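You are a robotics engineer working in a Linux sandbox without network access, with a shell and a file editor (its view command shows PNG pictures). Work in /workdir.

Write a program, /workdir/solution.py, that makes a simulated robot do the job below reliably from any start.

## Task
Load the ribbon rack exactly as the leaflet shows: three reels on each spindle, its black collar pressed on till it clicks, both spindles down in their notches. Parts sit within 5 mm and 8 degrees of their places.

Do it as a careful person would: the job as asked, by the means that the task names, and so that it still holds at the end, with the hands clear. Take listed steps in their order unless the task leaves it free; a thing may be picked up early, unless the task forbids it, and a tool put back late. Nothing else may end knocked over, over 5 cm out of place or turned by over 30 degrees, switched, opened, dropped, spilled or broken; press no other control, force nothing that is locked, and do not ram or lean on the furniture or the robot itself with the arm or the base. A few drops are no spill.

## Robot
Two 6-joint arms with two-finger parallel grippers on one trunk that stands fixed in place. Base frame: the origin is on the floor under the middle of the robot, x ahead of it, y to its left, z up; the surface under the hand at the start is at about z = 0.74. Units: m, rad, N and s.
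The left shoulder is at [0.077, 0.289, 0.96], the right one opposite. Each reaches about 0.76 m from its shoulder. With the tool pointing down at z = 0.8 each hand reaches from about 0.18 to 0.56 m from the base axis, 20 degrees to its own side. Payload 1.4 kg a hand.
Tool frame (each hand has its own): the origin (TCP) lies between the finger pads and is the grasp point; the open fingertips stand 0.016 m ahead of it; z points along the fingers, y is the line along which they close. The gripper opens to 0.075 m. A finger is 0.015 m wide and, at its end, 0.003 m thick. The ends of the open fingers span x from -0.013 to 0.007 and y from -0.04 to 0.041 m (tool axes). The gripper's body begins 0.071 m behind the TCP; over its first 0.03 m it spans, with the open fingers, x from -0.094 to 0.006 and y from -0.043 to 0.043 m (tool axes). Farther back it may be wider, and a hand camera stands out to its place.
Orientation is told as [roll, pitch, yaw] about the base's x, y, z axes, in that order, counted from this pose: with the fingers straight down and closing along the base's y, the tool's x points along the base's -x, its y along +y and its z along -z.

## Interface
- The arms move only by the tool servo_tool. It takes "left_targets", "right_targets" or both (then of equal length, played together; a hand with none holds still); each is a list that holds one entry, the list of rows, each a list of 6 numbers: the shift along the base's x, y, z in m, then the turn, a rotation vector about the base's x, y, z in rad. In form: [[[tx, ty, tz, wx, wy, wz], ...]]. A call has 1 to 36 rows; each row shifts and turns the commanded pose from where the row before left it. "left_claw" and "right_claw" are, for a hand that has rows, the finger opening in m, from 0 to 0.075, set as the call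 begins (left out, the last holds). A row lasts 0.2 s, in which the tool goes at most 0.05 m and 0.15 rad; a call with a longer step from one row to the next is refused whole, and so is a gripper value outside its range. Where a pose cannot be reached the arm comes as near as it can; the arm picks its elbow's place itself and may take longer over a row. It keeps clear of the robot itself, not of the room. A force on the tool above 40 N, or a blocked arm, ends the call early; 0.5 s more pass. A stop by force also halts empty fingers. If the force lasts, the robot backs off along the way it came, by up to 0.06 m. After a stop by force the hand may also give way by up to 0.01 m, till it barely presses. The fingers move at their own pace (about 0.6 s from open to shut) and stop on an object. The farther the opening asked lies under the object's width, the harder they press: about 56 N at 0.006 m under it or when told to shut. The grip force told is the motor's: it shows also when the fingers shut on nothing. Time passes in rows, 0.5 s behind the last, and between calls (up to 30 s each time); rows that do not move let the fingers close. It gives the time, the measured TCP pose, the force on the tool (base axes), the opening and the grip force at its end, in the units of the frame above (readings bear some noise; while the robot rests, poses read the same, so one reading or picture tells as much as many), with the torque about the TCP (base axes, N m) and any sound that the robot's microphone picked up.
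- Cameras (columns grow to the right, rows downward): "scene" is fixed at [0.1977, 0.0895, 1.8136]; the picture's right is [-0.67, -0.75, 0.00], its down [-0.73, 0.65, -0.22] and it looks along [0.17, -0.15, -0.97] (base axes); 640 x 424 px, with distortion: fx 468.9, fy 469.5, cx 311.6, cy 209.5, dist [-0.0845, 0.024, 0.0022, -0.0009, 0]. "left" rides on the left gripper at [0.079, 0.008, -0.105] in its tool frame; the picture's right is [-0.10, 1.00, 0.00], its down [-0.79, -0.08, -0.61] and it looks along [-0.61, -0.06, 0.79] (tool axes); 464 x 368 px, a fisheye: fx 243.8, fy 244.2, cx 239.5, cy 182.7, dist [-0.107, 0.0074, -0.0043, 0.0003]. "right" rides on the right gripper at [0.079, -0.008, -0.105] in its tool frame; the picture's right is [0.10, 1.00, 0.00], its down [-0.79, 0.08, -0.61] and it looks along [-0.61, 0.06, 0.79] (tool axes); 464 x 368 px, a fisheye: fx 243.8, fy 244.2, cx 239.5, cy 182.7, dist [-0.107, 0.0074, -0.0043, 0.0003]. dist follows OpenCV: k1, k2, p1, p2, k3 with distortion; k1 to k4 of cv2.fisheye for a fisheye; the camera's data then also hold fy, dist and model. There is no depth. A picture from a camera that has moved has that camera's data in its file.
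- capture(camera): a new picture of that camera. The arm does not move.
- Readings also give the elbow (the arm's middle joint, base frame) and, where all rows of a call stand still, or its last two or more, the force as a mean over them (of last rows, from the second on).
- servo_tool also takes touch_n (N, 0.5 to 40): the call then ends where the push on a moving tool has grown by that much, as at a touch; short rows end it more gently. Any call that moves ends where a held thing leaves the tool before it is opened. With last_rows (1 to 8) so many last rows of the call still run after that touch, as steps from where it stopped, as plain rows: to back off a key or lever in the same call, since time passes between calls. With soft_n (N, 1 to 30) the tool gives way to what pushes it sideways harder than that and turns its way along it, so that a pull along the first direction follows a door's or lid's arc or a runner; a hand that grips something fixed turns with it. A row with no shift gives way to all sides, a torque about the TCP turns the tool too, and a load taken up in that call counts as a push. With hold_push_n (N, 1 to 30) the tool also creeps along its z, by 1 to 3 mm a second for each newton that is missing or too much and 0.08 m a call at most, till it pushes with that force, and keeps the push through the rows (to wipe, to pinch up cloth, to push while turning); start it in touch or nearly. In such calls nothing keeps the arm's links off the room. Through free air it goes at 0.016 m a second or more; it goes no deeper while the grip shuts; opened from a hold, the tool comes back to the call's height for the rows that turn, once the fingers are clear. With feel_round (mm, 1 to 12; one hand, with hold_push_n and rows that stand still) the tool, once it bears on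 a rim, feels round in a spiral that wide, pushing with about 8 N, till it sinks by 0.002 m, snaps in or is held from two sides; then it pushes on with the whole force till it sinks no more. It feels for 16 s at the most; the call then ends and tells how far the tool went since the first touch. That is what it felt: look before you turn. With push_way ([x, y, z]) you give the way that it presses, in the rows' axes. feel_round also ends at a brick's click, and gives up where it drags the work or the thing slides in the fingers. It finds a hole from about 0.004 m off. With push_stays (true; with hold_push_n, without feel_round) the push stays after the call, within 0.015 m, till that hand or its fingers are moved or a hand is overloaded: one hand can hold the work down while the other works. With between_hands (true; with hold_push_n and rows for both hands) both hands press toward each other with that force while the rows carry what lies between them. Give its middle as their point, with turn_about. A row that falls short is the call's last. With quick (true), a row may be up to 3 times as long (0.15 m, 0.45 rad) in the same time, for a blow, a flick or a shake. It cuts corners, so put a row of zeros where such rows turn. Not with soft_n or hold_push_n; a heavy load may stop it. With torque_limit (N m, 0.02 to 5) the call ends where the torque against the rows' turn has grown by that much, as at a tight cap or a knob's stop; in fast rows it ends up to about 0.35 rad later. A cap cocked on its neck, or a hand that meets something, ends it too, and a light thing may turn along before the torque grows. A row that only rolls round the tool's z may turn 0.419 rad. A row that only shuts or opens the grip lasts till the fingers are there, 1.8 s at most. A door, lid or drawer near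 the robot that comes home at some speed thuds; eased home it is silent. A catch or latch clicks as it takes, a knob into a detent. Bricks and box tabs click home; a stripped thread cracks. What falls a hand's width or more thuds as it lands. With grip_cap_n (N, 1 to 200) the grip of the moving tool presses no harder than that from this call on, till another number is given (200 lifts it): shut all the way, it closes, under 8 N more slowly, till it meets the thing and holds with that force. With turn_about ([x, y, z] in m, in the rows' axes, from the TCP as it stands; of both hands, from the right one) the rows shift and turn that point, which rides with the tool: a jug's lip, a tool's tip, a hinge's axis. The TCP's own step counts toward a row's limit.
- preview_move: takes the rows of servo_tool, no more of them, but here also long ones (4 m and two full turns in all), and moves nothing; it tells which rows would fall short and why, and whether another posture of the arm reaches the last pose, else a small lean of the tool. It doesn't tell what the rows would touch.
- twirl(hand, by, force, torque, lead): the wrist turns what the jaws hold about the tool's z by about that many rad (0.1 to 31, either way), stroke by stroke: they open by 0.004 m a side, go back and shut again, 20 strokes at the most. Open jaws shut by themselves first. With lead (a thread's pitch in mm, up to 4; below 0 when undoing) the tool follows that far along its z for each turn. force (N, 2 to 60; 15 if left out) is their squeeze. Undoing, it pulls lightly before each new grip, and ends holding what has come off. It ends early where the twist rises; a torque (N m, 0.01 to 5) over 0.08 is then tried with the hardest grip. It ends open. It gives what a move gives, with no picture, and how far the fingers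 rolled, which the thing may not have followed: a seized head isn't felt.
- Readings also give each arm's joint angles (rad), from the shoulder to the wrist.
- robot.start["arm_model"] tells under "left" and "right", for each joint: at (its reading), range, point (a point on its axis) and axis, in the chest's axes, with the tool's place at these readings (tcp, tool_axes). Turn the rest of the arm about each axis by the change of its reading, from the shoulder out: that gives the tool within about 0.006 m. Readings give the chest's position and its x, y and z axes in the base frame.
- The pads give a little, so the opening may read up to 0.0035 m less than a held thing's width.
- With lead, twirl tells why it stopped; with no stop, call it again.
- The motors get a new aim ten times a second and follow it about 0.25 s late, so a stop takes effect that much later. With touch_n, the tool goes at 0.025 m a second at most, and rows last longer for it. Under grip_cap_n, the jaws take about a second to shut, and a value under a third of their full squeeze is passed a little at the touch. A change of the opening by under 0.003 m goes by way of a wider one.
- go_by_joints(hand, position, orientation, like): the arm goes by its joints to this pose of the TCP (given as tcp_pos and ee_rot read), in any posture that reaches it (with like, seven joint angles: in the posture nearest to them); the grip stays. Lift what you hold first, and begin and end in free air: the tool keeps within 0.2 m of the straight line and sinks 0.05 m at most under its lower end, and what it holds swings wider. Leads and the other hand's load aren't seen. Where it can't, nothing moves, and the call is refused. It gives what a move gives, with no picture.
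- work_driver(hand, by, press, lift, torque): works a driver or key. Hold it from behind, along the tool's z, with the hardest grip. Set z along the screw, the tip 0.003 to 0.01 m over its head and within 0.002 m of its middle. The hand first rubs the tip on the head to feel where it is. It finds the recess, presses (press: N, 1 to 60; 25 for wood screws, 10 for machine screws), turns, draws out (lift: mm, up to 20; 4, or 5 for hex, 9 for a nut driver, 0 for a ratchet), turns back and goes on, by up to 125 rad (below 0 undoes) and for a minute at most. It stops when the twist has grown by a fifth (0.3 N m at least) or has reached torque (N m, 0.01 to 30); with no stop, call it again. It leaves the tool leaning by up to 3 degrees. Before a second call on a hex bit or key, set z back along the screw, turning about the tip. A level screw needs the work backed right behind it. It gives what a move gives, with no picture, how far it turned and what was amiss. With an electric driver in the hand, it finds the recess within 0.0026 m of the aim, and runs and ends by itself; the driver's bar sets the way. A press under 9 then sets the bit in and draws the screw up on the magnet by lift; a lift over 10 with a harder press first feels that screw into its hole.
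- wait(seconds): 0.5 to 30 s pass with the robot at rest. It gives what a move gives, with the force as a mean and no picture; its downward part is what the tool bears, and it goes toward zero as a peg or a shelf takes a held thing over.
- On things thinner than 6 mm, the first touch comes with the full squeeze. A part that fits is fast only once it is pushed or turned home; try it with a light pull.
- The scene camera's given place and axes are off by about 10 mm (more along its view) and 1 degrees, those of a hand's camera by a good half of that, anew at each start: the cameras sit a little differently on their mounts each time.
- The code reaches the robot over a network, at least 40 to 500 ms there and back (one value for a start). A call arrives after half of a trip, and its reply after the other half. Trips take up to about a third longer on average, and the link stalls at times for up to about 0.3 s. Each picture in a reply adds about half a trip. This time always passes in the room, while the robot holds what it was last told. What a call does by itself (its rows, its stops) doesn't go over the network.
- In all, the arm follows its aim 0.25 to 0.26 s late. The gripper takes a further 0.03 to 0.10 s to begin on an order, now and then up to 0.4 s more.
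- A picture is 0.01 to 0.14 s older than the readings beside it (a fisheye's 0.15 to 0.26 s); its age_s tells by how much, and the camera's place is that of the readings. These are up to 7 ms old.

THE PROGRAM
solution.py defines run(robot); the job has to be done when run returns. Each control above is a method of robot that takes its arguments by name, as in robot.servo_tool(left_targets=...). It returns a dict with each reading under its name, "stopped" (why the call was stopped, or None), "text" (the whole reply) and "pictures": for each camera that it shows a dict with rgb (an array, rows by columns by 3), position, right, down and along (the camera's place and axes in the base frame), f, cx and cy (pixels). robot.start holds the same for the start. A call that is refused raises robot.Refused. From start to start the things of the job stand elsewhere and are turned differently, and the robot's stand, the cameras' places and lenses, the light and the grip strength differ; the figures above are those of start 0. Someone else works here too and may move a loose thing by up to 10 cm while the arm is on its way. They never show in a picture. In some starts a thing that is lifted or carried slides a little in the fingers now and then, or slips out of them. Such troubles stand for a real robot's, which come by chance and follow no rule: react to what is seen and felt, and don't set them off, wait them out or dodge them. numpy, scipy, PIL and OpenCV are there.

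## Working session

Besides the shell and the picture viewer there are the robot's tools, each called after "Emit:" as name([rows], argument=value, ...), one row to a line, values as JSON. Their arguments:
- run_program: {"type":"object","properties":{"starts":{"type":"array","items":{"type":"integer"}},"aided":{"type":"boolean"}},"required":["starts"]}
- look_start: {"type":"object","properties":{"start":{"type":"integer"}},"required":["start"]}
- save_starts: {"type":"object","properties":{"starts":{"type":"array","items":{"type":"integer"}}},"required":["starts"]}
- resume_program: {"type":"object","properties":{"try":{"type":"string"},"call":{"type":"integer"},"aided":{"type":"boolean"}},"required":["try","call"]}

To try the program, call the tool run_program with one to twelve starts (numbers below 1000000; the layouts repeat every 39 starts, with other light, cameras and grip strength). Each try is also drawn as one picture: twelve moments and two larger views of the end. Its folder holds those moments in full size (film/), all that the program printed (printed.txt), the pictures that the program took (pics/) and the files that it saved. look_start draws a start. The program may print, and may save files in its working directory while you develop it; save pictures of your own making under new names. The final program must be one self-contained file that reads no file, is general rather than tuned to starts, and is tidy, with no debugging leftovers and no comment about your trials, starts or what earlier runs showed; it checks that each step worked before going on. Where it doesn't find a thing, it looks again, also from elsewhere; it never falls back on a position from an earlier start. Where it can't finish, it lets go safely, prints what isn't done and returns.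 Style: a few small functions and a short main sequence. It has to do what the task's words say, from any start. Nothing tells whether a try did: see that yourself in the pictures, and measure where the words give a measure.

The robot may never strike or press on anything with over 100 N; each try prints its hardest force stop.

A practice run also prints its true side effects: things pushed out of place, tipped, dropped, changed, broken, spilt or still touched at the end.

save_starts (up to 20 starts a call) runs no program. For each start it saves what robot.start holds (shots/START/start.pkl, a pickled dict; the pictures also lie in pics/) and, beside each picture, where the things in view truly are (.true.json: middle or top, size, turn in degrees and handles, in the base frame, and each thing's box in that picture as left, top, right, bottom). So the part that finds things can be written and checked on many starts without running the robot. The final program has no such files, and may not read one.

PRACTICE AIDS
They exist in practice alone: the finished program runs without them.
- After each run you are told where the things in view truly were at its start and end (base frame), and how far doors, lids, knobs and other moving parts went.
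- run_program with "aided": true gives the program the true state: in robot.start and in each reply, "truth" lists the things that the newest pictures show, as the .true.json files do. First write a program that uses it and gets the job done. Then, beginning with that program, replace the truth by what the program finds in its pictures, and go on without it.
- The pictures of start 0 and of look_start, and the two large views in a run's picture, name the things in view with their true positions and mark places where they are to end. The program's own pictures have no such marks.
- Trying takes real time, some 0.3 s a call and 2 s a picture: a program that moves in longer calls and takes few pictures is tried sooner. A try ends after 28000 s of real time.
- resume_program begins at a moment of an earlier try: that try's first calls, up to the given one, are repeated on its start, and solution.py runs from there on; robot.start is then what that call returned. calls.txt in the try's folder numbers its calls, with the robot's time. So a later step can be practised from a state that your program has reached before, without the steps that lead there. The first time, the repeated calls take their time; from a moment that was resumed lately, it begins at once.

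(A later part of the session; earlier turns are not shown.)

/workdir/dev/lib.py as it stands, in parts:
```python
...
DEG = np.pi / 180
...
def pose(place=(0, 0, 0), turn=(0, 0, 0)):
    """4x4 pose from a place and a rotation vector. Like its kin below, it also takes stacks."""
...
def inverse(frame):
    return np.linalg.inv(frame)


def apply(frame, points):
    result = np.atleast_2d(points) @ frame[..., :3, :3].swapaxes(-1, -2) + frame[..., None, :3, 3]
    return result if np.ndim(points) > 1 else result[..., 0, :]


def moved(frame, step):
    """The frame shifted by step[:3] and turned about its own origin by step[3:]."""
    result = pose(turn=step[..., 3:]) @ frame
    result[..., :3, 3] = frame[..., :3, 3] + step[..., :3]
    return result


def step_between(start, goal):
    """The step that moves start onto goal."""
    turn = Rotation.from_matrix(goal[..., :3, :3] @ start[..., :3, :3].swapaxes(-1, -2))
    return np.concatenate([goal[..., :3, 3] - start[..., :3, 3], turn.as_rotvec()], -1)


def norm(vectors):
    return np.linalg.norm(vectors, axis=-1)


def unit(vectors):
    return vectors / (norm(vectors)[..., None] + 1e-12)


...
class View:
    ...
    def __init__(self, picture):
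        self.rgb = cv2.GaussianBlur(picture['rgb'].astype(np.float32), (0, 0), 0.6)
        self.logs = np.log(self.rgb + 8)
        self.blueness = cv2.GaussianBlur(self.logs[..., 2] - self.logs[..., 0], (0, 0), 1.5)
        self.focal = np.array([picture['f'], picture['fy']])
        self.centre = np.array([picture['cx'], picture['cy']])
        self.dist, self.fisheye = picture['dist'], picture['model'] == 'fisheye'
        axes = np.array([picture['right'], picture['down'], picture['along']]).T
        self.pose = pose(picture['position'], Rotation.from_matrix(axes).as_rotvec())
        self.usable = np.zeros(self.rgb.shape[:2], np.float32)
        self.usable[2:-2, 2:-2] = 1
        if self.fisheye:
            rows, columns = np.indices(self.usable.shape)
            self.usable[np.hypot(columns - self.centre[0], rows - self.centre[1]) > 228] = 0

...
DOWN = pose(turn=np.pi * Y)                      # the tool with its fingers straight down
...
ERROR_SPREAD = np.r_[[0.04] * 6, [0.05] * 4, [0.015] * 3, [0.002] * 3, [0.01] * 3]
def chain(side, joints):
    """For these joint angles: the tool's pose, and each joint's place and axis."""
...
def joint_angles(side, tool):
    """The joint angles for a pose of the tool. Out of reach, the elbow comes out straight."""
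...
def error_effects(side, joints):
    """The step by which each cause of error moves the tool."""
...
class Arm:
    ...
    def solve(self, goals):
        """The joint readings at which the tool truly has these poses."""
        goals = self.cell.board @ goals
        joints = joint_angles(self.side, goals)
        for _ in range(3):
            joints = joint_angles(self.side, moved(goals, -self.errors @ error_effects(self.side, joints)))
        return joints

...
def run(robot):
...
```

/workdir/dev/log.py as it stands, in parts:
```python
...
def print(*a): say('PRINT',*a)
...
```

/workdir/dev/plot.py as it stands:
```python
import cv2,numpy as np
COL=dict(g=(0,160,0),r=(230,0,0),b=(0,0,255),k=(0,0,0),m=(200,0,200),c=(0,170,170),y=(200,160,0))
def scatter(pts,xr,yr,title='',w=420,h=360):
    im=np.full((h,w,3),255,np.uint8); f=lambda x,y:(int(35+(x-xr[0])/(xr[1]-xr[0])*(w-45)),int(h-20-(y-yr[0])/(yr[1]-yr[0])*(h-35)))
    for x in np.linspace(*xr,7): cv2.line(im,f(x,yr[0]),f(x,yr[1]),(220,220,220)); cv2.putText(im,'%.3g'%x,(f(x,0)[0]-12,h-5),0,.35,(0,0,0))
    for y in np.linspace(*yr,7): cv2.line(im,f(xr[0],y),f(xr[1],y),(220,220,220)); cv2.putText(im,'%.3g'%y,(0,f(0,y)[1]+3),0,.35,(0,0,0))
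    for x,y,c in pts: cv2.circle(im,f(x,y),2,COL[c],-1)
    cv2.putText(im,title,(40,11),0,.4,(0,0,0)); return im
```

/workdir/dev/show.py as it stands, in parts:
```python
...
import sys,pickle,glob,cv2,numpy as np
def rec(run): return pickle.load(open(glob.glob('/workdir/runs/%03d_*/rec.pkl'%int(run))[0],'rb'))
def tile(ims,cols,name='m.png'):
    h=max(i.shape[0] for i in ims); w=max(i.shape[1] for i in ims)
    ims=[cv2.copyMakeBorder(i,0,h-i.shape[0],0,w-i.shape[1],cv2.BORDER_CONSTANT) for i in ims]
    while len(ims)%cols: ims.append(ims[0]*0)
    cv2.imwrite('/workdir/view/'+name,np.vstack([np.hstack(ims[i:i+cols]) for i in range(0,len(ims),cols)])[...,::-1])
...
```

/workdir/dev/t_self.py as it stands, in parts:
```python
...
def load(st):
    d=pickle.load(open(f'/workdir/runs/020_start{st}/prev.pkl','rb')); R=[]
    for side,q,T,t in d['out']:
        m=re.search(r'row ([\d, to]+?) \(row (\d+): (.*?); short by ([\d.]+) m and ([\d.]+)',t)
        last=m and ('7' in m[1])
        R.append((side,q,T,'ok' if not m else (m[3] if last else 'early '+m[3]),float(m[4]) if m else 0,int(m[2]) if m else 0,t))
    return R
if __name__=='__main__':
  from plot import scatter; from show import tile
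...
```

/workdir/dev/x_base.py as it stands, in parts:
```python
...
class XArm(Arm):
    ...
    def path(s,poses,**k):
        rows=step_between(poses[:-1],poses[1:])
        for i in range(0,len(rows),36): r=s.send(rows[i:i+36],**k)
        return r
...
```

```bash
cd /workdir; cat > /tmp/a.py <<'E'
import sys; sys.path.insert(0,'/workdir/dev')
from lib import *
import pickle
np.set_printoptions(precision=1,suppress=True,linewidth=200)
d=pickle.load(open('runs/018_start59/rec.pkl','rb')); C=d['calls']
print([t for t in C[183][2]['truth'] if 'collar' in t['name']][:1])
for c in list(range(182,192))+list(range(213,221)):
    n,k,r=C[c-1]; print(c,n,[t['centre'] for t in r.get('truth',[]) if 'collar' in t['name'] and t['centre'][2]>.8],r.get('right_tcp_pos'),r.get('right_joint angles'))
E
python3 /tmp/a.py
```

```text
[{'name': 'black collar', 'centre': [0.433, 0.309, 0.755], 'size': [0.032, 0.032, 0.012], 'yaw': -173.0, 'tilt': 0, 'foot_top_z': [0.749, 0.761]}]
182 servo_tool [] [0.3084, 0.134, 0.805] [1.054, 0.951, 0.0, 1.122, 0.801, 1.55, -0.115]
183 servo_tool [[0.437, -0.046, 0.907]] [0.4387, -0.0559, 0.9187] [0.576, 0.644, 0.0, 1.203, 1.033, 1.583, 0.005]
184 capture [[0.437, -0.046, 0.907]] None None
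185 servo_tool [[0.439, -0.05, 0.895]] [0.4402, -0.0595, 0.9064] [0.567, 0.639, 0.0, 1.262, 0.972, 1.581, 0.005]
186 servo_tool [[0.44, -0.051, 0.89]] [0.4416, -0.0601, 0.9011] [0.565, 0.639, 0.0, 1.281, 0.948, 1.581, 0.003]
187 servo_tool [[0.445, -0.049, 0.884]] [0.4458, -0.0587, 0.8946] [0.562, 0.635, 0.0, 1.316, 0.892, 1.581, 0.002]
188 servo_tool [[0.442, -0.053, 0.886]] [0.443, -0.0614, 0.8976] [0.562, 0.634, 0.0, 1.306, 0.922, 1.583, 0.0]
189 servo_tool [[0.441, -0.053, 0.886]] [0.4416, -0.061, 0.8971] [0.564, 0.634, 0.0, 1.307, 0.922, 1.583, 0.002]
190 servo_tool [[0.447, -0.049, 0.884]] [0.4463, -0.0571, 0.8948] [0.565, 0.634, 0.0, 1.319, 0.883, 1.583, 0.002]
191 servo_tool [[0.442, -0.052, 0.886]] [0.4423, -0.061, 0.8974] [0.564, 0.637, 0.0, 1.3, 0.925, 1.583, 0.0]
213 servo_tool [[0.448, -0.048, 0.885]] [0.448, -0.0564, 0.8947] [0.565, 0.632, 0.0, 1.323, 0.873, 1.583, 0.003]
214 servo_tool [[0.441, -0.052, 0.887]] [0.442, -0.0604, 0.8986] [0.565, 0.63, 0.0, 1.306, 0.922, 1.583, 0.002]
215 servo_tool [[0.44, -0.053, 0.901]] [0.4406, -0.0602, 0.9124] [0.567, 0.634, 0.0, 1.246, 0.991, 1.583, 0.002]
216 capture [[0.44, -0.053, 0.901]] None None
217 servo_tool [[0.441, -0.052, 0.891]] [0.4414, -0.0589, 0.9022] [0.567, 0.632, 0.0, 1.288, 0.939, 1.583, 0.003]
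218 servo_tool [[0.44, -0.051, 0.889]] [0.4404, -0.0588, 0.9] [0.569, 0.632, 0.0, 1.299, 0.93, 1.583, 0.005]
219 servo_tool [[0.44, -0.051, 0.877]] [0.4405, -0.0587, 0.8884] [0.569, 0.632, 0.0, 1.347, 0.874, 1.583, 0.005]
220 servo_tool [[0.44, -0.05, 0.858]] [0.4401, -0.058, 0.8685] [0.571, 0.656, 0.0, 1.386, 0.822, 1.581, 0.003]
```

```bash
cd /workdir; cat > dev/trace.py <<'E'
import sys; sys.path.insert(0,'/workdir/dev')
from lib import *
import pickle,glob,re
np.set_printoptions(precision=1,suppress=True,linewidth=200)
def rd(st,a): return pose(st[a+'_tcp_pos'],Rotation.from_euler('xyz',st[a+'_ee_rot']).as_rotvec())@DOWN
def trace(d,a):
    """per call of this arm: n, commanded joints at each row, joints read, reply"""
    side=1 if a=='left' else -1; aim=rd(d['start'],a); out=[]
    for n,(name,k,r) in enumerate(d['calls'],1):
        if name=='servo_tool' and a+'_targets' in k:
            P=[]
            for row in np.array(k[a+'_targets'][0]): aim=moved(aim,row); P.append(aim)
            out.append((n,joint_angles(side,np.array(P)),np.delete(r[a+'_joint angles'],2),joint_angles(side,rd(r,a)),r))
    return out
E
cat > /tmp/a.py <<'E'
import sys; sys.path.insert(0,'/workdir/dev')
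from trace import *
from plot import scatter; from show import tile
ims=[]
for st,a in((59,'right'),(59,'left'),(62,'right')):
    d=pickle.load(open(f'runs/018_start{st}/rec.pkl','rb')); T=trace(d,a)
    lag=np.array([t[1][-1]-t[2] for t in T])[1:]*1e3; dq=np.diff([t[2] for t in T],axis=0)*1e3
    print(st,a,'ik-read',np.std([t[3]-t[2] for t in T],0)*1e3,np.mean([t[3]-t[2] for t in T],0)*1e3)
    for j in (0,1,2,3,4):
        ims.append(scatter([(np.clip(x,-20,20)+np.random.uniform(-.3,.3),np.clip(y,-30,30),'b' if abs(x)>20 else 'r') for x,y in zip(dq[:,j],lag[:,j])],(-21,21),(-30,30),'%d %s q%d lag vs dq'%(st,a,j+1),300,280))
tile(ims,5)
E
mv dev/trace.py dev/tracer.py; sed -i 's/from trace import/from tracer import/' /tmp/a.py; python3 /tmp/a.py
```

```text
59 right ik-read [0.6 1.  1.4 1.4 1.  0.9] [ 0.2  0.2 -0.2  0.1  0.1  0.1]
59 left ik-read [0.6 1.2 1.9 1.5 0.9 0.9] [ 0.1  0.1 -0.1  0.1 -0.2  0.1]
62 right ik-read [0.7 0.9 1.5 1.4 0.9 1. ] [-0.   0.  -0.   0.   0.1 -0. ]
```

View /workdir/view/m.png

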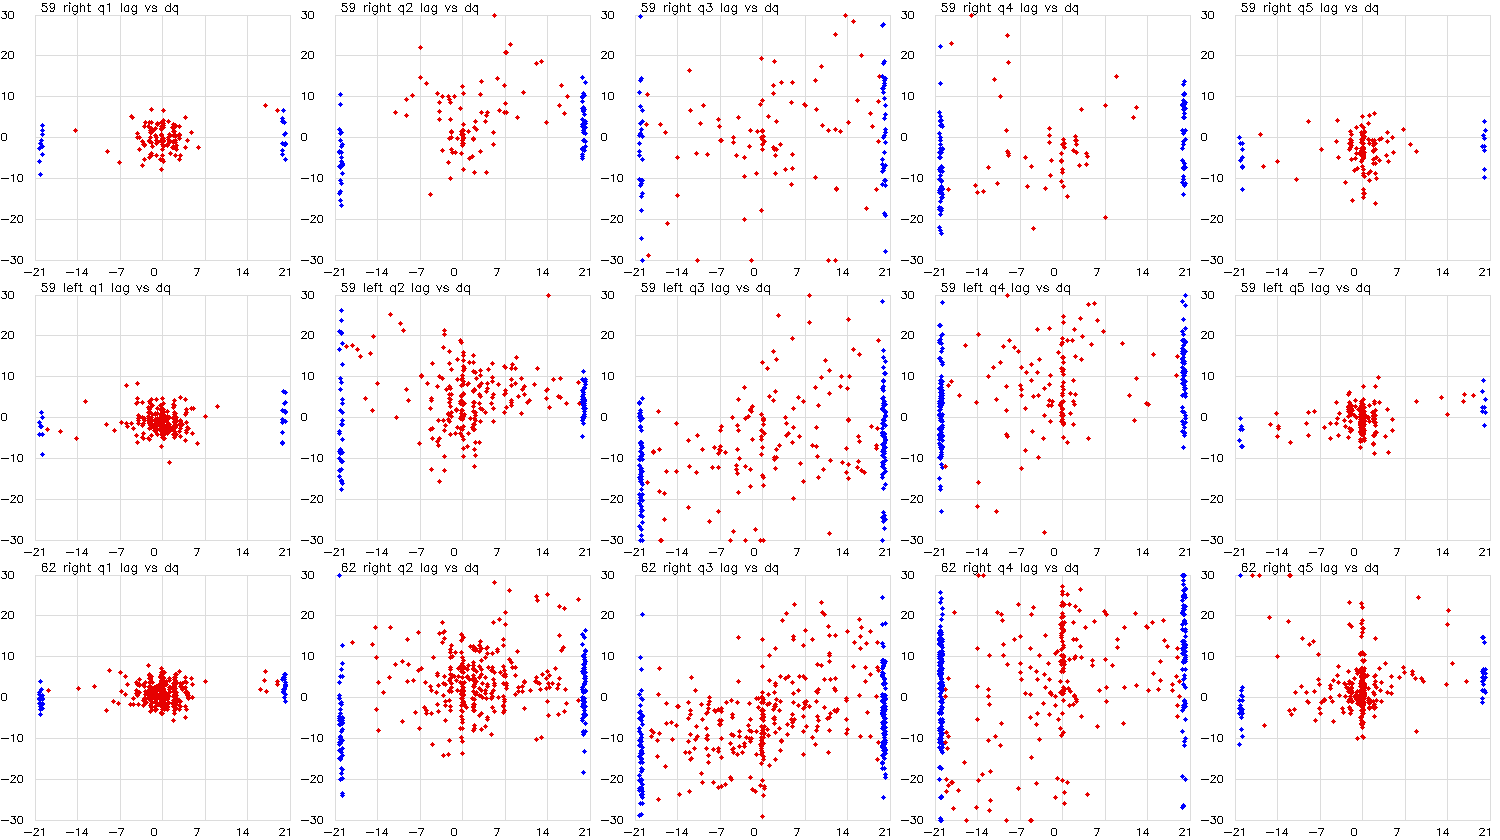

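```bash
cd /workdir; cat > /tmp/a.py <<'E'
import sys; sys.path.insert(0,'/workdir/dev')
from tracer import *
from plot import scatter; from show import tile
def cam(p): return pose(p['position'],Rotation.from_matrix(np.array([p['right'],p['down'],p['along']]).T).as_rotvec())
def data(d,a):
    side=1 if a=='left' else -1; T=trace(d,a); board=list(d['snaps'].values())[0]['board']
    N=[n for n in d['notes'] if n['cam']==a and n['call']>17]
    return side,T,board,N
def resid(side,T,board,N,b,j,use_ik=True):
    play=0; P={}; last=None
    for n,cmd,q,qi,r in T:
        x=qi if use_ik else q
        if last is not None: play=np.clip(play-(x[j]-last[j]),-b,b)
        last=x; P[n]=(x.copy(),play,qi)
    Q=[];Cm=[];pl=[]
    for n in N:
        x,p,qi=P[max(k for k in P if k<n['call'])]; x=x.copy(); x[j]+=p; Q.append(x); pl.append(p); Cm.append(board@n['pose']@inverse(n['mount']))
    Q=np.array(Q); w=np.repeat([1000.,250],3); e=step_between(chain(side,Q)[0],np.array(Cm))*w
    E=np.hstack(error_effects(side,Q)*w); x=np.linalg.solve(E@E.T+np.diag(ERROR_SPREAD**-2),E@e.ravel()); r=(e.ravel()-E.T@x).reshape(-1,6)
    tang=unit(error_effects(side,Q)[:,0,:3]); return r,(r[:,:3]*tang).sum(1),pl
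if __name__=='__main__':
  for st in (59,60,61,62,67):
    d=pickle.load(open(f'runs/018_start{st}/rec.pkl','rb'))
    for a in('left','right'):
        D=data(d,a)
        if len(D[3])<10: continue
        print(st,a,len(D[3]),'tang rms by b1',[round(resid(*D,b/1e3,0)[1].std(),2) for b in (0,1,1.5,2,2.5,3,4)],'all',resid(*D,.002,0)[0].std(0),'joints',round(resid(*D,.002,0,False)[1].std(),2),
          'q5',[round(resid(*D,b/1e3,4)[0].std(),2) for b in (0,2,4)],'q2',[round(resid(*D,b/1e3,1)[0].std(),2) for b in (1,2)])
E
cp /tmp/a.py dev/t_play.py; python3 /tmp/a.py | sed 's/np.float64//g'
```

```text
59 left 33 tang rms by b1 [(1.03), (0.94), (0.93), (0.93), (0.97), (1.07), (1.28)] all [0.6 0.8 1.7 2.4 0.7 0.5] joints 1.0 q5 [(1.38), (1.33), (1.32)] q2 [(1.35), (1.36)]
59 right 22 tang rms by b1 [(0.92), (0.62), (0.53), (0.52), (0.58), (0.66), (0.91)] all [0.4 0.6 0.9 0.5 0.2 0.4] joints 0.66 q5 [(0.65), (0.69), (0.78)] q2 [(0.64), (0.68)]
60 left 16 tang rms by b1 [(0.69), (0.64), (0.69), (0.73), (0.77), (0.83), (0.95)] all [0.5 0.7 1.7 1.3 1.  0.7] joints 0.69 q5 [(1.12), (1.11), (1.13)] q2 [(1.04), (0.98)]
60 right 46 tang rms by b1 [(0.78), (0.58), (0.51), (0.51), (0.55), (0.64), (0.9)] all [0.4 0.5 0.4 0.6 0.3 0.3] joints 0.54 q5 [(0.53), (0.55), (0.62)] q2 [(0.56), (0.63)]
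61 left 16 tang rms by b1 [(0.67), (0.67), (0.72), (0.78), (0.84), (0.86), (0.92)] all [0.6 0.6 0.9 1.  0.5 0.6] joints 0.82 q5 [(0.69), (0.69), (0.71)] q2 [(0.65), (0.66)]
61 right 39 tang rms by b1 [(0.88), (0.63), (0.55), (0.52), (0.55), (0.65), (0.95)] all [0.3 0.5 0.4 0.5 0.3 0.5] joints 0.55 q5 [(0.5), (0.55), (0.66)] q2 [(0.52), (0.61)]
62 left 12 tang rms by b1 [(0.58), (0.51), (0.51), (0.52), (0.57), (0.6), (0.6)] all [0.6 0.4 0.5 0.7 0.3 0.4] joints 0.49 q5 [(0.51), (0.5), (0.58)] q2 [(0.48), (0.49)]
62 right 54 tang rms by b1 [(0.88), (0.75), (0.71), (0.71), (0.71), (0.76), (0.92)] all [0.9 0.8 0.8 0.8 0.6 0.4] joints 0.79 q5 [(0.77), (0.81), (0.89)] q2 [(0.8), (0.86)]
67 left 55 tang rms by b1 [(3.11), (3.13), (3.15), (3.18), (3.22), (3.27), (3.38)] all [0.8 3.3 1.2 5.  1.4 2.5] joints 3.23 q5 [(2.81), (2.78), (2.76)] q2 [(2.8), (2.8)]
67 right 67 tang rms by b1 [(1.47), (1.41), (1.42), (1.46), (1.52), (1.6), (1.81)] all [1.4 1.5 1.2 1.8 1.3 0.8] joints 1.46 q5 [(1.37), (1.4), (1.46)] q2 [(1.38), (1.42)]
```

```bash
cd /workdir; cat > /tmp/a.py <<'E'
import sys; sys.path.insert(0,'/workdir/dev')
from t_play import *
for st,a in ((67,'left'),(67,'right'),(59,'left'),(62,'right')):
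    d=pickle.load(open(f'runs/018_start{st}/rec.pkl','rb')); D=data(d,a); r=resid(*D,.00175,0)[0]
    L={int(l[:4]):l for l in open(f'runs/018_start{st}/log.txt') if ' look ' in l}
    print(st,a)
    for n,x in zip(D[3],r):
        if norm(x)>(5 if st==67 else 3.5): print('  ',x,(n['pose']@inverse(n['mount']))[:3,3]*1e3,L[n['call']].strip())
E
python3 /tmp/a.py | cut -c1-190
```

```text
67 left
   [-0.1 -1.  -2.   4.3 -1.4  0.6] [-124.   -50.9  195.4] 19    38s   look l  486/847 [ 1.5  1.6 -2.1  0.6 -0.2  0.2]
   [-3.1  2.6  0.6 -1.6 -5.2 -0.3] [101.3 327.1 198.7] 546  1118s   look l  147/194 [-3.   0.6 -0.2 -0.1 -1.  -0.1]
   [ -0.6 -23.3  -2.4 -34.2  -6.  -18.4] [106.9 333.5 196.8] 584  1276s   look l  77/214 [  0.2 -25.   -3.1  -7.6  -0.9  -4.4]
67 right
   [ 2.1  0.5 -1.4 -3.2  3.3  0.6] [-141.5  -43.8   73.6] 239   392s   look r  293/671 [ 1.7 -1.8 -1.8 -0.9  0.1  0.2]
   [10.  10.4 -6.8 12.5  8.5  5.4] [ 122.8 -384.7  190.5] 493   906s   look r  218/351 [10.6 11.2 -7.1  2.9  1.9  1.1]
59 left
   [-1.3 -2.5 -1.3  1.8 -0.3  0.4] [-125.   -50.6  193.2] 19    35s   look l  549/876 [ 0.2  3.2 -3.   0.9 -0.1  0.3]
   [ 0.  -0.2  3.7 -6.3 -2.2  0. ] [ 39.1 305.3  80.3] 94   157s   look l  222/267 [ 0.8 -2.2  3.6 -0.9 -0.9 -0.2]
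   [ 0.5 -2.   1.7 -6.6 -2.4  0.1] [-92.1 314.5  77.2] 156   234s   look l  459/762 [ 3.1 -3.5 -0.7 -1.9 -0.4 -0.1]
   [-0.7 -0.7  4.7 -5.1 -2.6 -1. ] [152.5 236.2 128.4] 248   372s   look l  243/337 [ 0.8 -2.5  5.4 -1.4 -0.6 -0. ]
   [ 1.4  1.  -3.   2.1 -1.  -0.2] [-107.3 -161.1   71. ] 305   443s   look l  337/656 [ 2.8  2.  -3.2  0.5  0.   0.1]
   [ 0.3  0.9  3.2 -4.  -1.7  0.5] [ 52.  231.3  78.9] 358   509s   look l  372/594 [ 1.1 -0.1  2.7 -0.9 -0.5 -0. ]
   [ 0.8 -0.3  2.6 -5.2 -2.5  0.9] [-10.7 220.7  79.5] 400   571s   look l  621/981 [ 1.  -0.1  2.1 -1.3 -0.2  0.2]
   [ 1.2  0.4 -3.3  2.2 -0.5  0.8] [-121.2 -123.6   66. ] 417   598s   look l  321/600 [ 0.9  1.  -1.1  0.1  0.1  0.2]
   [ 0.7  0.8 -3.1  2.4 -0.2 -0.1] [-125.3 -120.5   67.8] 419   601s   look l  282/592 [-1.6 -0.7 -0.4  0.2  0.1 -0.4]
62 right
   [-0.2 -1.3 -1.8 -2.7  0.4  0. ] [-117.7   59.2   82.5] 134   216s   look r  672/940 [ 4.5 -0.   3.   0.6 -1.1 -0. ]
```

```bash
cd /workdir; grep -v "nudge\|glide\|travel\|grip " runs/018_start67/log.txt | sed -n '/^ 27[0-9]/,$p' | sed 's/  */ /g; s/\[ /[/g' | cut -c1-140 | grep -v "fit .* 0\.[0-3]" | head -90
```

```text
 278 463s RIM spindle right 73 True calls 9
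 283 468s look r 374/533 [-1. 1.2 -0.4 0. -0. 0.1]
 283 468s fit spindle 4 0.56 at [-19. 62.4 51.7] moved [0.7 -1.7 -1.2] axis [-0.3 -57.3 2.4] turned 2.4
 283 468s TAKE spindle by right cost 0.0 lean 10 from [-127.7 18.4 -18.5] to [0. -135. 1.5]
 285 476s look r 581/764 [-0.3 -1.1 -1.9 -0.3 -0.2 -0.2]
 285 476s fit spindle 0 0.50 at [-124.9 27. -5.5] moved [-0.6 -2.3 5.2] axis [-3.8 -8.7 56.5] turned 3.2
 285 476s PRINT Setback: the spindle part is not where it was.
 285 476s RECOVER 2
 285 476s TAKE spindle by right cost 0.1 lean 10 from [-124.9 27. -5.5] to [0. -135. 1.5]
 287 481s look r 580/761 [-0.7 0.3 -1.1 -0.2 0.1 0.2]
 291 488s held, opening 9.0 force 36
 291 488s PUT spindle [0. -135. 1.5]
 293 492s look r 850/1027 [0.1 0.4 1.1 0.3 -0. -0.1]
 293 492s hold spindle True 0.32 best 0.66 [-6.5 0.1 -6.1 0.2 10.4 -0.1] foot [-6.6 -136.2 44.8]
 295 497s rim at [0. -135. 19.]
 298 502s RIM spindle right 19 True calls 3
 303 507s look r 804/1001 [0.6 -1. -0.2 0.1 -0.1 -0.1]
 303 507s TAKE blue by right cost 0.1 lean 10 from [43.7 -196.7 0.1] to [0. -135. 30.9]
 305 514s look r 492/621 [-1.5 1.1 1.5 0.1 -0.1 0.1]
 309 520s held, opening 51.3 force 41
 309 520s PUT blue [0. -135. 30.9]
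 311 525s look r 832/991 [-0. -0.8 -1. -0.2 -0.1 -0.2]
 311 525s hold blue True 0.76 best 0.76 [-0.1 -0.2 -1. -0.1 -1.5 0. ] foot [0.7 -135.8 147.2]
 313 528s rim at [0.4 -134.7 128.5]
 315 531s RIM blue right 128 True calls 2
 316 532s rim at [0.4 -134.7 98.6]
 317 533s RIM blue right 99 True calls 1
 323 540s look r 844/1036 [0.2 -0.8 -0.1 0.1 0.1 0. ]
 323 540s TAKE yellow by left cost 0.8 lean 20 from [100.3 293. -1.2] to [0. -135. 52.9]
 326 549s look l 319/443 [0.9 -0.2 2.5 -1. -0.4 0. ]
 330 556s held, opening 52.2 force 41
 330 556s PUT yellow [0. -135. 52.9]
 332 560s look l 453/742 [-0.2 0.4 -3.1 1. -0.4 -0. ]
 332 560s hold yellow True 0.79 best 0.79 [-1.1 0.1 -2.4 0.1 -1.8 -0. ] foot [1.7 -134.1 151.1]
 332 560s PRINT Setback: the yellow part sits askew in the fingers.
 332 560s RECOVER 3
 333 560s look l 449/750 [-0. -0. 0. 0. 0. 0.]
 333 560s hold yellow True 0.79 best 0.79 [0.1 0. -0.3 -0. -0.1 0. ] foot [1.5 -134. 151.4]
 333 560s PUT yellow [-113.7 -132.2 0. ]
 335 565s look l 295/512 [1.2 1.2 -1.7 0.4 -0.1 0.1]
 335 565s hold yellow True 0.81 best 0.81 [-0.3 0.3 0.9 -0.9 0.5 0.3] foot [-110.1 -131.2 33.7]
 342 573s look l 307/631 [-1.2 -0.7 -0.7 -0. 0.2 -0.1]
 342 573s TAKE yellow by right cost 0.1 lean 10 from [-113.1 -133.4 0.2] to [0. -135. 52.9]
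 345 584s look r 498/640 [1.3 0.2 -0.5 -0.5 0.1 -0. ]
 345 584s fit yellow 0 0.96 at [-113.6 -134.3 1.2] moved [-0.5 -0.7 1. ] axis [0. 0.6 57.3] turned 0.7
 349 590s held, opening 51.9 force 42
 349 590s PUT yellow [0. -135. 52.9]
 351 594s look r 809/966 [-1. 1.4 -0. 0.2 -0.2 0.2]
 351 594s hold yellow True 0.70 best 0.70 [0.2 -0.3 -0.8 -0.4 -1.5 0.1] foot [-0.8 -130.5 152.1]
 353 597s rim at [-0.8 -135.9 128.5]
 355 599s RIM yellow right 128 True calls 2
 356 601s rim at [-0.8 -135.9 98.6]
 357 602s RIM yellow right 99 True calls 1
 363 609s look r 828/1024 [0.9 -2.1 -0.1 -0. 0. -0.2]
 363 609s TAKE pink by right cost 3.0 lean 30 from [126.8 -116.2 -0.4] to [-113.7 -132.2 0. ]
 365 614s look r 386/485 [-0.4 1.7 1.7 0.1 -0.1 0.2]
 365 614s fit pink 0 0.85 at [126.4 -116.9 0.9] moved [-0.6 -0.7 1.3] axis [-0.3 -0.1 57.3] turned 0.8
 369 621s held, opening 52.5 force 42
 369 621s PUT pink [-113.7 -132.2 0. ]
 371 626s look r 566/730 [1.5 -0.8 0.1 -0.1 -0. 0.1]
 371 626s hold pink True 0.73 best 0.73 [3. -0.2 -2. -0.6 1.2 0.4] foot [-113.7 -131.8 33.6]
 378 634s look r 679/949 [-0.3 0.2 -0.3 0. 0. -0.1]
 378 634s TAKE pink by right cost 0.1 lean 10 from [-111.1 -128.8 0.8] to [0. -135. 74.9]
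 380 638s look r 473/620 [0.3 -0.1 -0.4 -0.4 -0. -0.2]
 380 638s fit pink 0 0.96 at [-110.2 -128.9 1.4] moved [0.7 -0.1 0.6] axis [-0.2 0.6 57.3] turned 0.6
 384 645s held, opening 53.0 force 43
 384 645s PUT pink [0. -135. 74.9]
 386 650s look r 791/957 [-1.2 1.2 0.2 0.1 -0.1 0.2]
 386 650s hold pink True 0.74 best 0.74 [0.9 -0.3 -1.3 -0.1 -1.8 0. ] foot [-0.8 -130.5 151.6]
 386 650s fit spindle 2 0.76 at [2.4 -135.5 1.7] moved [0.8 -1.3 0.9] axis [-1.3 -0.4 57.3] turned 1.3
 388 652s rim at [0. -136.3 128.5]
 389 654s RIM pink right 128 True calls 1
 390 655s rim at [0. -136.3 98.6]
 408 681s RIM pink right 99 True calls 18
 413 687s look r 871/1073 [1. -1.5 -0.5 -0. 0.1 -0.1]
 413 687s TAKE collar by right cost 0.1 lean 10 from [57.7 -343.7 0.2] to [0. -135. 98.4]
 415 693s look r 402/424 [-0.9 0.6 2.3 0.4 -0.3 0. ]
 415 693s fit collar 0 0.93 at [58.2 -345.1 -2.6] moved [0.6 -1.1 -2.6] axis [0.8 -25.7 51.2] turned 3.2
 421 701s held, opening 30.8 force 54
 421 701s PUT collar [0. -135. 98.4]
 423 707s look r 882/1048 [-0.1 -0.4 -0.1 -0. -0.1 -0.1]
 423 707s hold collar True 0.88 best 0.88 [0.9 -0.1 0.2 0.2 -5.4 -0. ] foot [-0. -133.4 149.3]
 423 707s fit spindle 3 0.65 at [1.2 -134.8 2.1] moved [0.5 -0.7 1.2] axis [-0.4 -0.4 57.3] turned 0.6
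 425 710s rim at [0.4 -135.6 128.5]
 427 712s RIM collar right 128 True calls 2
 429 715s bear_down r [-0.8 -135.5 98. ] lag [-5.1 -6.6 -6.9] F [5.2 4.7 4.8] {'heard': 'snap'}
 433 719s look r 920/1099 [-0.5 -0.1 0.1 -0. -0.1 -0. ]
 433 719s TAKE spindle by right cost 0.7 lean -40 from [0.3 -134.8 0.8] to [60. 64.2 81.5]
 436 729s look r 792/995 [-2.5 -1.4 -0.7 0.1 -0.3 0.1]
 440 736s held, opening 52.4 force 42
```

```bash
cd /workdir; f(){ sed 's/  */ /g; s/\[ /[/g' | cut -c1-150; }; sed -n '/^ 39[5-9]/,$p' runs/018_start61/log.txt | sed -n '/TAKE spindle/,/RECOVER/p' | f | head -50; echo; sed -n '/^ 433.*TAKE/,/SEEK/p' runs/018_start67/log.txt | f
```

```text
 404 640s TAKE spindle by right cost 1.1 lean -50 from [-0.1 -134.7 0.8] to [60. 64.2 81.5]
 405 648s travel r [4.3 -154.8 121.3] lag [0.9 -0.3 -0.8] F [-3.1 -0.7 0.6] 
 406 648s look r 677/845 [0.2 -2.3 -0.1 0. 0.1 -0.3]
 406 648s fit spindle 4 0.72 at [1.9 -134.8 1.7] moved [1. -0.2 0.9] axis [-1. -0.2 57.3] turned 1.0
 407 650s glide r [2.6 -141.3 91.7] lag [-0.4 0.3 -2. ] F [3.5 -0.4 1.7] 
 408 651s nudge r [-2.4 8.5 -20.1] [1.6 -132.2 72. ] lag [-1.6 -0.3 -2.3] F [0.6 0.3 2.1] 
 409 652s grip r [0.9 -131.7 72. ] lag [-0.9 -0.8 -2.3] F [2.2 -1.2 0.3] 
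 410 654s glide r [0.6 -136.4 31.6] lag [1.3 1.5 10.1] F [-10.8 -1.1 0.4] 
 410 654s held, opening 52.5 force 42
 410 654s PUT spindle [60. 64.2 81.5]
 412 663s travel r [58.4 62. 131.2] lag [2.2 2.3 3.9] F [-2.5 -1.2 0. ] 
 413 663s look r 458/580 [1.2 -0.7 -1.4 -0.3 -0. -0.1]
 413 663s hold spindle True 0.60 best 0.60 [1.1 0.4 -0.4 -0.2 0.1 -0.2] foot [59.2 60.3 128.7]
 414 670s glide r [57.8 61.1 107.2] lag [2.6 3.2 11.7] F [13.3 7.8 -0.3] 
 415 671s nudge r [1.8 2.2 6.3] [61. 63.8 119.3] lag [1.2 2.7 6.4] F [-11.8 -6.8 -1. ] 
 416 672s glide r [59.3 63.1 134.7] lag [1.8 0.7 4.3] F [-9.5 -7.1 -3. ] 
 417 672s look r 492/573 [0.1 0.1 0.1 0. -0. 0.1]
 417 672s hold spindle True 0.58 best 0.58 [-0.1 0. 0.1 0. -0.1 0. ] foot [59.2 63.3 134.9]
 418 679s glide r [55.9 61.7 109.1] lag [4.5 2.5 15.3] F [6.2 3.3 -1.5] 
 419 680s nudge r [3. 1.7 4. ] [62.6 65.3 127.7] lag [0.9 0.8 1.7] F [-4.5 -2.1 -0.6] 
 420 681s glide r [61.8 64.3 142.4] lag [0.8 1.1 4.9] F [-13.4 -7.8 -2.6] 
 421 681s look r 483/570 [-1. 0.4 0. 0. -0. 0. ]
 421 681s hold spindle True 0.61 best 0.61 [-0. 0.1 0. -0.1 0. -0.1] foot [60.6 64.7 142.4]
 422 688s glide r [56.3 61.9 116.3] lag [3.8 2.3 15.7] F [8.2 6.2 -1.6] 
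 423 689s nudge r [2.6 1.6 -3. ] [59.4 64.1 122.1] lag [3.3 1.8 7.3] F [-1.7 -2.9 -0.3] 
 424 690s glide r [57.4 63.5 136. ] lag [2. 0.6 5.7] F [-12.5 -8.1 -2.8] 
 424 690s PRINT Setback: the spindle part does not go down.
 424 690s RECOVER 1

 433 719s TAKE spindle by right cost 0.7 lean -40 from [0.3 -134.8 0.8] to [60. 64.2 81.5]
 435 729s travel r [8.8 -145.7 119.9] lag [-0.9 -2.3 1.9] F [0.4 0.7 1.1] 
 436 729s look r 792/995 [-2.5 -1.4 -0.7 0.1 -0.3 0.1]
 436 729s fit spindle 4 0.75 at [2.1 -136.1 2.9] moved [0.8 -1.3 2. ] axis [-1. 0.1 57.3] turned 0.9
 437 732s glide r [3.7 -138.3 89.8] lag [-1.1 -0.8 1.2] F [-0.2 -0.5 1.8] 
 438 733s nudge r [-4.4 5.2 -17.6] [-0.3 -133.5 72.1] lag [-1.4 -0.6 1.2] F [-2.4 -0.9 0.4] 
 439 734s grip r [-0.5 -132.8 71.3] lag [-1.1 -1.2 1.9] F [-2.5 0. -0.1] 
 440 736s glide r [1.6 -136.8 31.4] lag [0.4 0.1 11.6] F [-0.7 -0.2 -2.4] 
 440 736s held, opening 52.4 force 42
 440 736s PUT spindle [60. 64.2 81.5]
 441 744s travel r [58.8 62.7 117.5] lag [1.6 1.4 17.4] F [5.9 2.2 -1.1] 
 442 744s look r 293/368 [0. -1.8 -1.5 -0.3 0.2 0.1]
 442 744s hold spindle True 0.44 best 0.58 [3.1 -0.4 2.7 -0.2 1.7 1.9] foot [60. 60.7 109.5]
 443 750s glide r [60.1 63.7 90.6] lag [0.4 0.3 11.7] F [6. 3. 0.4] 
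 444 751s nudge r [0.4 0.4 10.7] [59.2 63.5 95.8] lag [1.5 0.8 17.2] F [10.8 6.4 -3.1] 
 444 751s rim at [60. 64.2 98.5]
 445 752s nudge r [1. 0.5 0. ] [60. 63.2 95.3] lag [2. 1.6 17.6] F [-8.9 -6.2 -1.3] 
 446 753s nudge r [0.6 0.7 0. ] [59.8 63.3 97.2] lag [2.6 2.2 15.6] F [-8. -4.2 -1.9] 
 447 754s nudge r [0.6 0.6 0. ] [60.1 63.3 97.7] lag [3. 2.8 15.1] F [-1.6 -0.5 -1. ] 
 448 755s nudge r [0.5 0.6 -25.9] [61.7 64.8 88. ] lag [1.8 2.1 -0.4] F [-0.7 -1.3 3.9] 
 448 755s RIM spindle right 98 True calls 4
 449 756s nudge r [-0.8 -0.4 -7.2] [60.8 64.4 78.3] lag [2. 2.1 2.2] F [-1.6 -2.2 2.7] 
 450 757s glide r [59.7 -4.2 79.8] lag [0.1 -0. -0.3] F [2.6 0.6 1.7] 
 451 759s grip r [59.7 -4.1 78.6] lag [0.1 -0.1 0.9] F [-1. -2.1 0.9] 
 452 760s glide r [59.3 -26.1 116.3] lag [0.4 -1.9 12.2] F [-0.1 -0.3 -1.4] 
 453 760s look r 273/375 [-1.2 2. 0.9 0.1 -0. 0.1]
 453 760s fit spindle 4 0.48 at [59.5 58. 77.6] moved [-0.2 -6.2 -0.7] axis [0.2 -57.2 2.9] turned 2.9
 453 760s TAKE spindle by left cost 0.5 lean 100 from [59.5 58. 77.6] to [60. 64.2 81.5]
 454 767s travel r [-173.8 -529.6 244.5] lag [-1.6 -2.5 6.1] F [0.4 0.8 -0.8] 
 455 771s travel l [53.3 7.3 137.7] lag [-1. -0.8 -2. ] F [0.3 -0.3 0.8] 
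 456 771s look l 446/731 [-2.4 -1.6 1.7 -0.2 0.9 0.1]
 456 771s fit spindle 4 0.48 at [61.2 63.2 79.7] moved [0.9 5.2 1.4] axis [-0.5 -57.3 2.3] turned 0.9
 457 773s glide l [57.7 6.4 104.6] lag [0.2 1.3 -2. ] F [3.2 -1.4 1. ] 
 458 775s nudge l [2.7 -0.8 -21.7] [60.2 5.5 82.5] lag [0.3 1.4 -2. ] F [-0.3 -1.1 0.8] 
 459 776s grip l [61. 5.7 80.9] lag [-0.5 1.3 -0.4] F [1.9 -2.2 1.4] 
 460 778s glide l [55.3 63.6 110.6] lag [6.1 -0.4 9.5] F [-9.4 6.5 -2.6] 
 460 778s held, opening 47.4 force 38
 460 778s PUT spindle [60. 64.2 81.5]
 461 780s travel l [59.9 65.1 134.2] lag [0.1 -0.9 0.9] F [0.8 0. 0.6] 
 462 780s look l 358/630 [-0.6 -0.8 0.2 0.1 -0.1 -0. ]
 462 780s hold spindle False 0.14 best 0.23 [0. 0. 0. 0. 0. 0.] foot [59.9 65.1 134.2]
 462 780s PRINT Setback: the spindle part sits askew in the fingers.
 462 780s RECOVER 4
 463 787s glide l [57.7 65.1 167. ] lag [1.9 -1. 10.1] F [-0.1 0.6 -3.5] 
 464 787s look l 370/680 [0. 0. -0.6 0. 0.1 0. ]
 464 787s hold spindle False 0.11 best 0.28 [0. 0. 0. 0. 0. 0.] foot [57.7 65.1 167. ]
 464 787s PUT spindle [-169.1 -198. 26.8]
 465 798s travel l [-167.8 -196.7 62. ] lag [-1.3 -1.5 -0. ] F [-1.5 0.9 -0.3] 
 465 798s PRINT Setback: the spindle part is not in the fingers.
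 465 798s RECOVER 5
 466 799s glide l [-110.7 -194.8 81.3] lag [0.5 -1.8 8.7] F [6.4 -8.1 -1.7] 
 466 799s SEEK spindle
```

```bash
cd /workdir; cat > /tmp/p.py <<'E'
s=open('dev/show.py').read()
s=s.replace("def rec(run): return pickle.load(open(glob.glob('/workdir/runs/%03d_*/rec.pkl'%int(run))[0],'rb'))",
"def folder(run):\n    a,_,b=run.partition('/'); return glob.glob('/workdir/runs/%03d_start%s'%(int(a),b or '*'))[0]\ndef rec(run): return pickle.load(open(folder(run)+'/rec.pkl','rb'))")
open('dev/show.py','w').write(s)
E
python3 /tmp/p.py
cat > dev/tr.py <<'E'
"""tr.py run name calls... : true places (board frame, mm) of things with that in their name"""
import sys; sys.path.insert(0,'/workdir/dev')
from lib import *
from show import rec
np.set_printoptions(precision=1,suppress=True,linewidth=200)
def true_board(d):
    b=[t for r in [d['start']]+[c[2] for c in d['calls']] for t in r.get('truth',[]) if 'board' in t['name']][0]
    return inverse(pose((*b['centre'][:2],.749),(b['yaw']+90)*DEG*Z))
if __name__=='__main__':
  d=rec(sys.argv[1]); B=true_board(d)
  for c in map(int,sys.argv[3:]):
    r=d['calls'][c-1][2] if c else d['start']
    print(c,*['%s %s t%s y%s;'%(t['name'].replace('ribbon ','').replace('wooden ','')[:7],(apply(B,np.array(t['centre']))*1e3).round(),t.get('tilt'),t['yaw']) for t in r.get('truth',[]) if any(k in t['name'] for k in sys.argv[2].split(','))])
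E
python3 dev/tr.py 18/67 spindle,rack,yellow 436 440 441 442 443 447 448 449 450 451 452 453 456 459 460; python3 dev/ov.py 18/67 3 160 442 453 456 -442 -453 462;  python3 - <<'E'
import pickle
for s,c in((61,414),(67,443)):
    d=pickle.load(open(f'/workdir/runs/018_start{s}/rec.pkl','rb')); print(d['calls'][c-1][2]['right_joint angles'])
E
```

```text
436 spindle [   0. -135.   65.] t0 y-121.0; spindle [-19.   2.  56.] t90 y-180.0; yellow  [   0. -135.   64.] t0 y-169.0; rack [20.  0. 47.] t0 y-90.0;
440 spindle [   0. -135.   91.] t1 y-122.0; spindle [-19.   2.  56.] t90 y-180.0; yellow  [   0. -134.   92.] t1 y-169.0; rack [20.  0. 47.] t0 y-90.0;
441 spindle [ 58.   0. 113.] t86 y1.0; spindle [-19.   2.  56.] t90 y-180.0; yellow  [ 58.   0. 113.] t88 y-2.0; rack [20.  0. 47.] t0 y-90.0;
442 spindle [ 58.   0. 113.] t86 y1.0; spindle [-19.   2.  56.] t90 y-180.0; yellow  [ 58.   0. 113.] t88 y-2.0; rack [20.  0. 47.] t0 y-90.0;
443 spindle [59.  2. 92.] t90 y0.0; spindle [-19.   2.  56.] t90 y-180.0; yellow  [59.  3. 93.] t90 y0.0; rack [20.  0. 47.] t0 y-90.0;
447 spindle [ 60.   2. 100.] t89 y0.0; spindle [-19.   2.  56.] t90 y-180.0; yellow  [ 59.   2. 100.] t90 y0.0; rack [20.  0. 47.] t0 y-90.0;
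448 spindle [61.  2. 92.] t91 y0.0; spindle [-19.   2.  56.] t90 y-180.0; yellow  [61.  3. 92.] t91 y0.0; rack [20.  0. 48.] t0 y-90.0;
449 spindle [61.  2. 82.] t90 y0.0; spindle [-19.   2.  56.] t90 y-180.0; yellow  [61.  3. 81.] t91 y0.0; rack [20.  0. 47.] t0 y-90.0;
450 spindle [61.  2. 82.] t90 y0.0; spindle [-19.   2.  56.] t90 y-180.0; yellow  [61.  3. 81.] t91 y0.0; rack [20.  0. 47.] t0 y-90.0;
451 spindle [61.  2. 82.] t90 y0.0; spindle [-19.   2.  56.] t90 y-180.0; yellow  [61.  3. 81.] t90 y0.0; rack [20.  0. 47.] t0 y-90.0;
452 spindle [61.  2. 82.] t90 y0.0; spindle [-19.   2.  56.] t90 y-180.0; yellow  [61.  3. 81.] t90 y0.0; rack [20.  0. 47.] t0 y-90.0;
453 spindle [61.  2. 82.] t90 y0.0; spindle [-19.   2.  56.] t90 y-180.0; yellow  [61.  3. 81.] t90 y0.0; rack [20.  0. 47.] t0 y-90.0;
456 spindle [61.  2. 82.] t90 y0.0; spindle [-19.   2.  56.] t90 y-180.0; yellow  [61.  3. 81.] t90 y0.0; rack [20.  0. 47.] t0 y-90.0;
459 spindle [60.  2. 82.] t90 y0.0; spindle [-19.   2.  56.] t90 y-180.0; yellow  [60.  3. 81.] t90 y0.0; rack [20.  0. 47.] t0 y-90.0;
460 spindle [61.  1. 84.] t88 y0.0; spindle [-19.   2.  56.] t90 y-180.0; yellow  [61.  1. 84.] t88 y-3.0; rack [20.  0. 47.] t0 y-90.0;
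[0.604, 1.098, 0.0, 0.747, 0.707, 1.141, -0.976]
[0.6, 0.894, 0.0, 1.215, 0.339, 0.874, -0.86]
```

View /workdir/view/m.png

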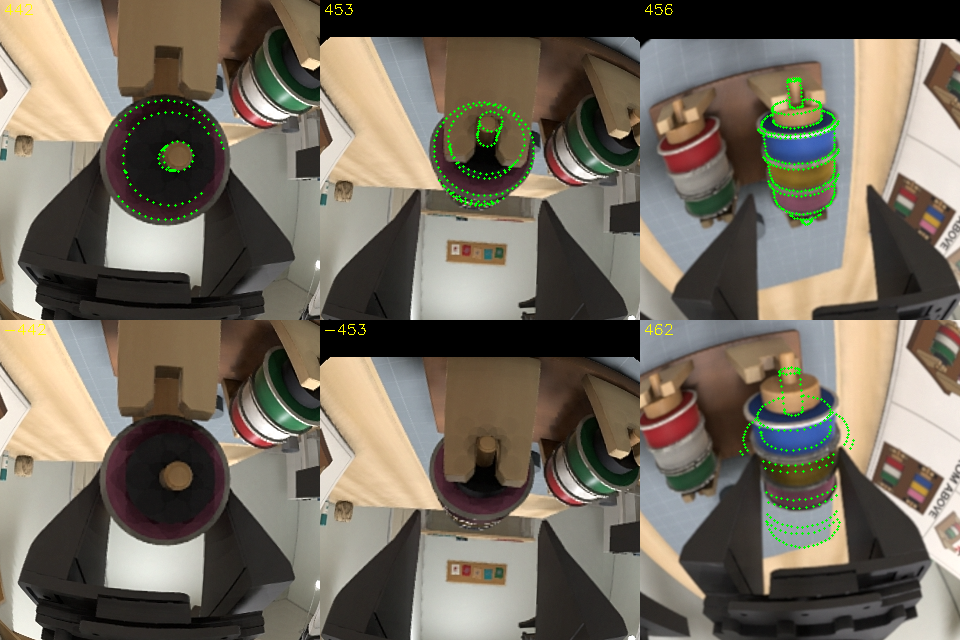

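```bash
cd /workdir; f(){ sed 's/  */ /g; s/\[ /[/g' | cut -c1-140; }; sed -n '/TAKE red/,/RECOVER 2/p' runs/018_start65/log.txt | f | grep -v "fit .* 0\.[0-2]" | head -16; python3 dev/tr.py 18/65 red 0 40 42 44 45 46 47 48 49 50 51; echo; sed -n '/^ 400.*TAKE collar/,/RECOVER/p;/^ 39[0-9].*TAKE collar/,/RECOVER/p' runs/018_start59/log.txt | f | uniq; echo;  sed -n '/^ 3[56][0-9].*TAKE collar/,/RECOVER 2/p' runs/018_start60/log.txt | f | grep -v "fit .* 0\.[0-2]" | head -30;  python3 dev/tr.py 18/60 collar 0 369 371 376 380 386
```

```text
 44 81s TAKE red by right cost 0.0 lean 10 from [-0.9 -244.6 -0.1] to [0. -135. 30.9]
 45 85s travel r [-8. -249.4 76.5] lag [-0.5 -0.5 -2.5] F [0.4 0.2 0.8] 
 46 85s look r 559/874 [2.1 1.6 1.6 0.4 -0.1 0.2]
 47 88s glide r [-5.7 -246.3 42. ] lag [-0.2 -1.3 -2.2] F [-3.5 -3.7 2.6] 
 48 89s nudge r [1.3 -0.5 -22. ] [-4.5 -246.6 19.8] lag [0.1 -1.4 -1.8] F [-0.4 -1.1 2.2] 
 49 92s grip r [-4.4 -248. 18.6] lag [0. -0. -0.6] F [1. 0.8 1.7] 
 49 92s PRINT Setback: the red part is not in the fingers.
 49 92s RECOVER 1
 50 93s glide r [-6. -249.7 86.7] lag [1.7 1.7 3.5] F [0.1 0.8 -1.7] 
 50 93s SEEK red
 51 95s travel r [-1.3 -246.1 199.8] lag [0. 1. 0.1] F [-7.2 -3.1 -2.2] 
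 52 95s look r 566/896 [0.1 0.7 0.6 0.2 -0.2 -0.2]
 52 95s fit red 0 0.65 at [24.3 -191.8 -8.7] moved [4. 2.8 -8.7] axis [-2. -2.1 57.2] turned 2.9
 52 95s fit red 0 0.85 at [25.3 -191. -10.7] moved [0.6 0.5 -2.1] axis [-3.9 -4.2 57. ] turned 2.8
 52 95s PRINT Setback: no hand gets the red part to its place.
 52 95s RECOVER 2
0 red ree [  -1. -245.   11.] t0 y63.0;
40 red ree [  -1. -245.   11.] t0 y63.0;
42 red ree [  -1. -245.   11.] t0 y63.0;
44 red ree [  -1. -245.   11.] t0 y63.0;
45 red ree [  -1. -245.   11.] t0 y63.0;
46 red ree [  -1. -245.   11.] t0 y63.0;
47 red ree [  21. -196.   11.] t0 y63.0;
48 red ree [  21. -196.   11.] t0 y63.0;
49 red ree [  21. -196.   11.] t0 y63.0;
50 red ree [  21. -196.   11.] t0 y63.0;
51 red ree [  21. -196.   11.] t0 y63.0;

 397 563s TAKE collar by left cost 1.8 lean -10 from [-5.3 224.4 -1. ] to [0. -135. 98.4]
 398 568s travel r [-177.7 -549.3 247.1] lag [-1.5 0. 2.2] F [-1.2 2.8 -2.8] 
 399 571s travel l [-11.6 220.9 77.3] lag [-0.7 2.5 -1.9] F [-0.2 0.5 1.9] 
 400 571s look l 621/981 [1. -0.1 2.1 -1.3 -0.2 0.2]
 400 571s fit collar 0 0.78 at [-5.9 224.3 0.2] moved [-0.8 -0. 1.2] axis [-17.8 -0.6 54.5] turned 2.6
 401 572s glide l [-14.1 222.2 42.7] lag [1.5 1.7 -1.1] F [1.3 0.4 2.2] 
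 402 573s nudge l [3. 1.9 -21.1] [-11. 223.3 20. ] lag [2.1 2.5 0.8] F [-2.2 0.2 1.2] 
 403 574s grip l [-10.3 224.6 19.5] lag [1.4 1.2 1.2] F [-5.1 0.1 1.6] 
 404 576s glide l [-7.7 223.4 34. ] lag [2. 1.4 6.5] F [8.9 -0.8 -2.7] 
 404 576s held, opening 30.7 force 53
 404 576s PUT collar [0. -135. 98.4]
 405 580s travel l [1. -134.1 151.7] lag [-0.9 -0.8 1.7] F [-2.6 1.7 -0.5] 
 406 580s look l 521/856 [-8. 2.1 -4.3 2.2 -1.1 0. ]
 406 580s hold collar True 0.43 best 0.72 [-3.4 0. 1.2 0.3 18.2 0. ] foot [-6.3 -129.9 146. ]
 406 580s PRINT Setback: the collar part sits askew in the fingers.
 406 580s RECOVER 1

 368 591s TAKE collar by right cost 0.5 lean 0 from [-115. -44.8 -1.1] to [0. -135. 98.4]
 369 597s travel l [-174.8 425.8 248.1] lag [-3.8 0.4 1.2] F [1.8 0.9 0. ] 
 370 602s travel r [-114.4 -44.5 76.7] lag [-0.9 -1.8 -3.4] F [0.1 -0.7 0.8] 
 371 602s look r 443/618 [-0.5 -0. -0.6 -0.1 -0.1 0. ]
 371 602s fit collar 0 0.60 at [-110.6 -55.4 2.2] moved [4.4 -11. 3.4] axis [-0.1 -3.9 57.2] turned 3.5
 371 602s fit collar 0 0.72 at [-110.3 -54.9 3.2] moved [0.3 -0.3 0.9] axis [-0.3 -12.4 55.9] turned 8.6
 371 602s PRINT Setback: the collar part is not where it was.
 371 602s RECOVER 1
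 372 604s glide r [-115.5 -44.8 84.5] lag [0.6 0.4 5.6] F [0.5 0. -1.9] 
 372 604s TAKE collar by right cost 0.3 lean 10 from [-110.3 -54.9 3.2] to [0. -135. 98.4]
 373 606s travel r [-110.9 -71.8 73.2] lag [0.4 -1.4 1.8] F [1.6 2.1 -0.1] 
 374 606s look r 420/595 [-0.5 0.5 -0.2 -0.2 0. 0.1]
 374 606s fit collar 0 0.33 at [-17.2 -140.1 4.5] moved [0.4 2.1 1.8] axis [-7.1 -2.2 56.8] turned 6.7
 374 606s PRINT Setback: the collar part is not where it was.
 374 606s RECOVER 2
0 black c [ 95. 120.   6.] t0 y-173.0; black c [-157. -233.    3.] t25 y-177.0;
369 black c [-115.  -44.    6.] t0 y112.0; black c [-20. -39.  56.] t90 y-180.0;
371 black c [-107.  -64.    6.] t0 y111.0; black c [-20. -39.  56.] t90 y-180.0;
376 black c [-95. -93.   6.] t0 y111.0; black c [-20. -39.  56.] t90 y-180.0;
380 black c [-95. -93.   6.] t0 y111.0; black c [-20. -39.  56.] t90 y-180.0;
386 black c [  -2. -130.  159.] t19 y-158.0; black c [-20. -39.  56.] t90 y-180.0;
```

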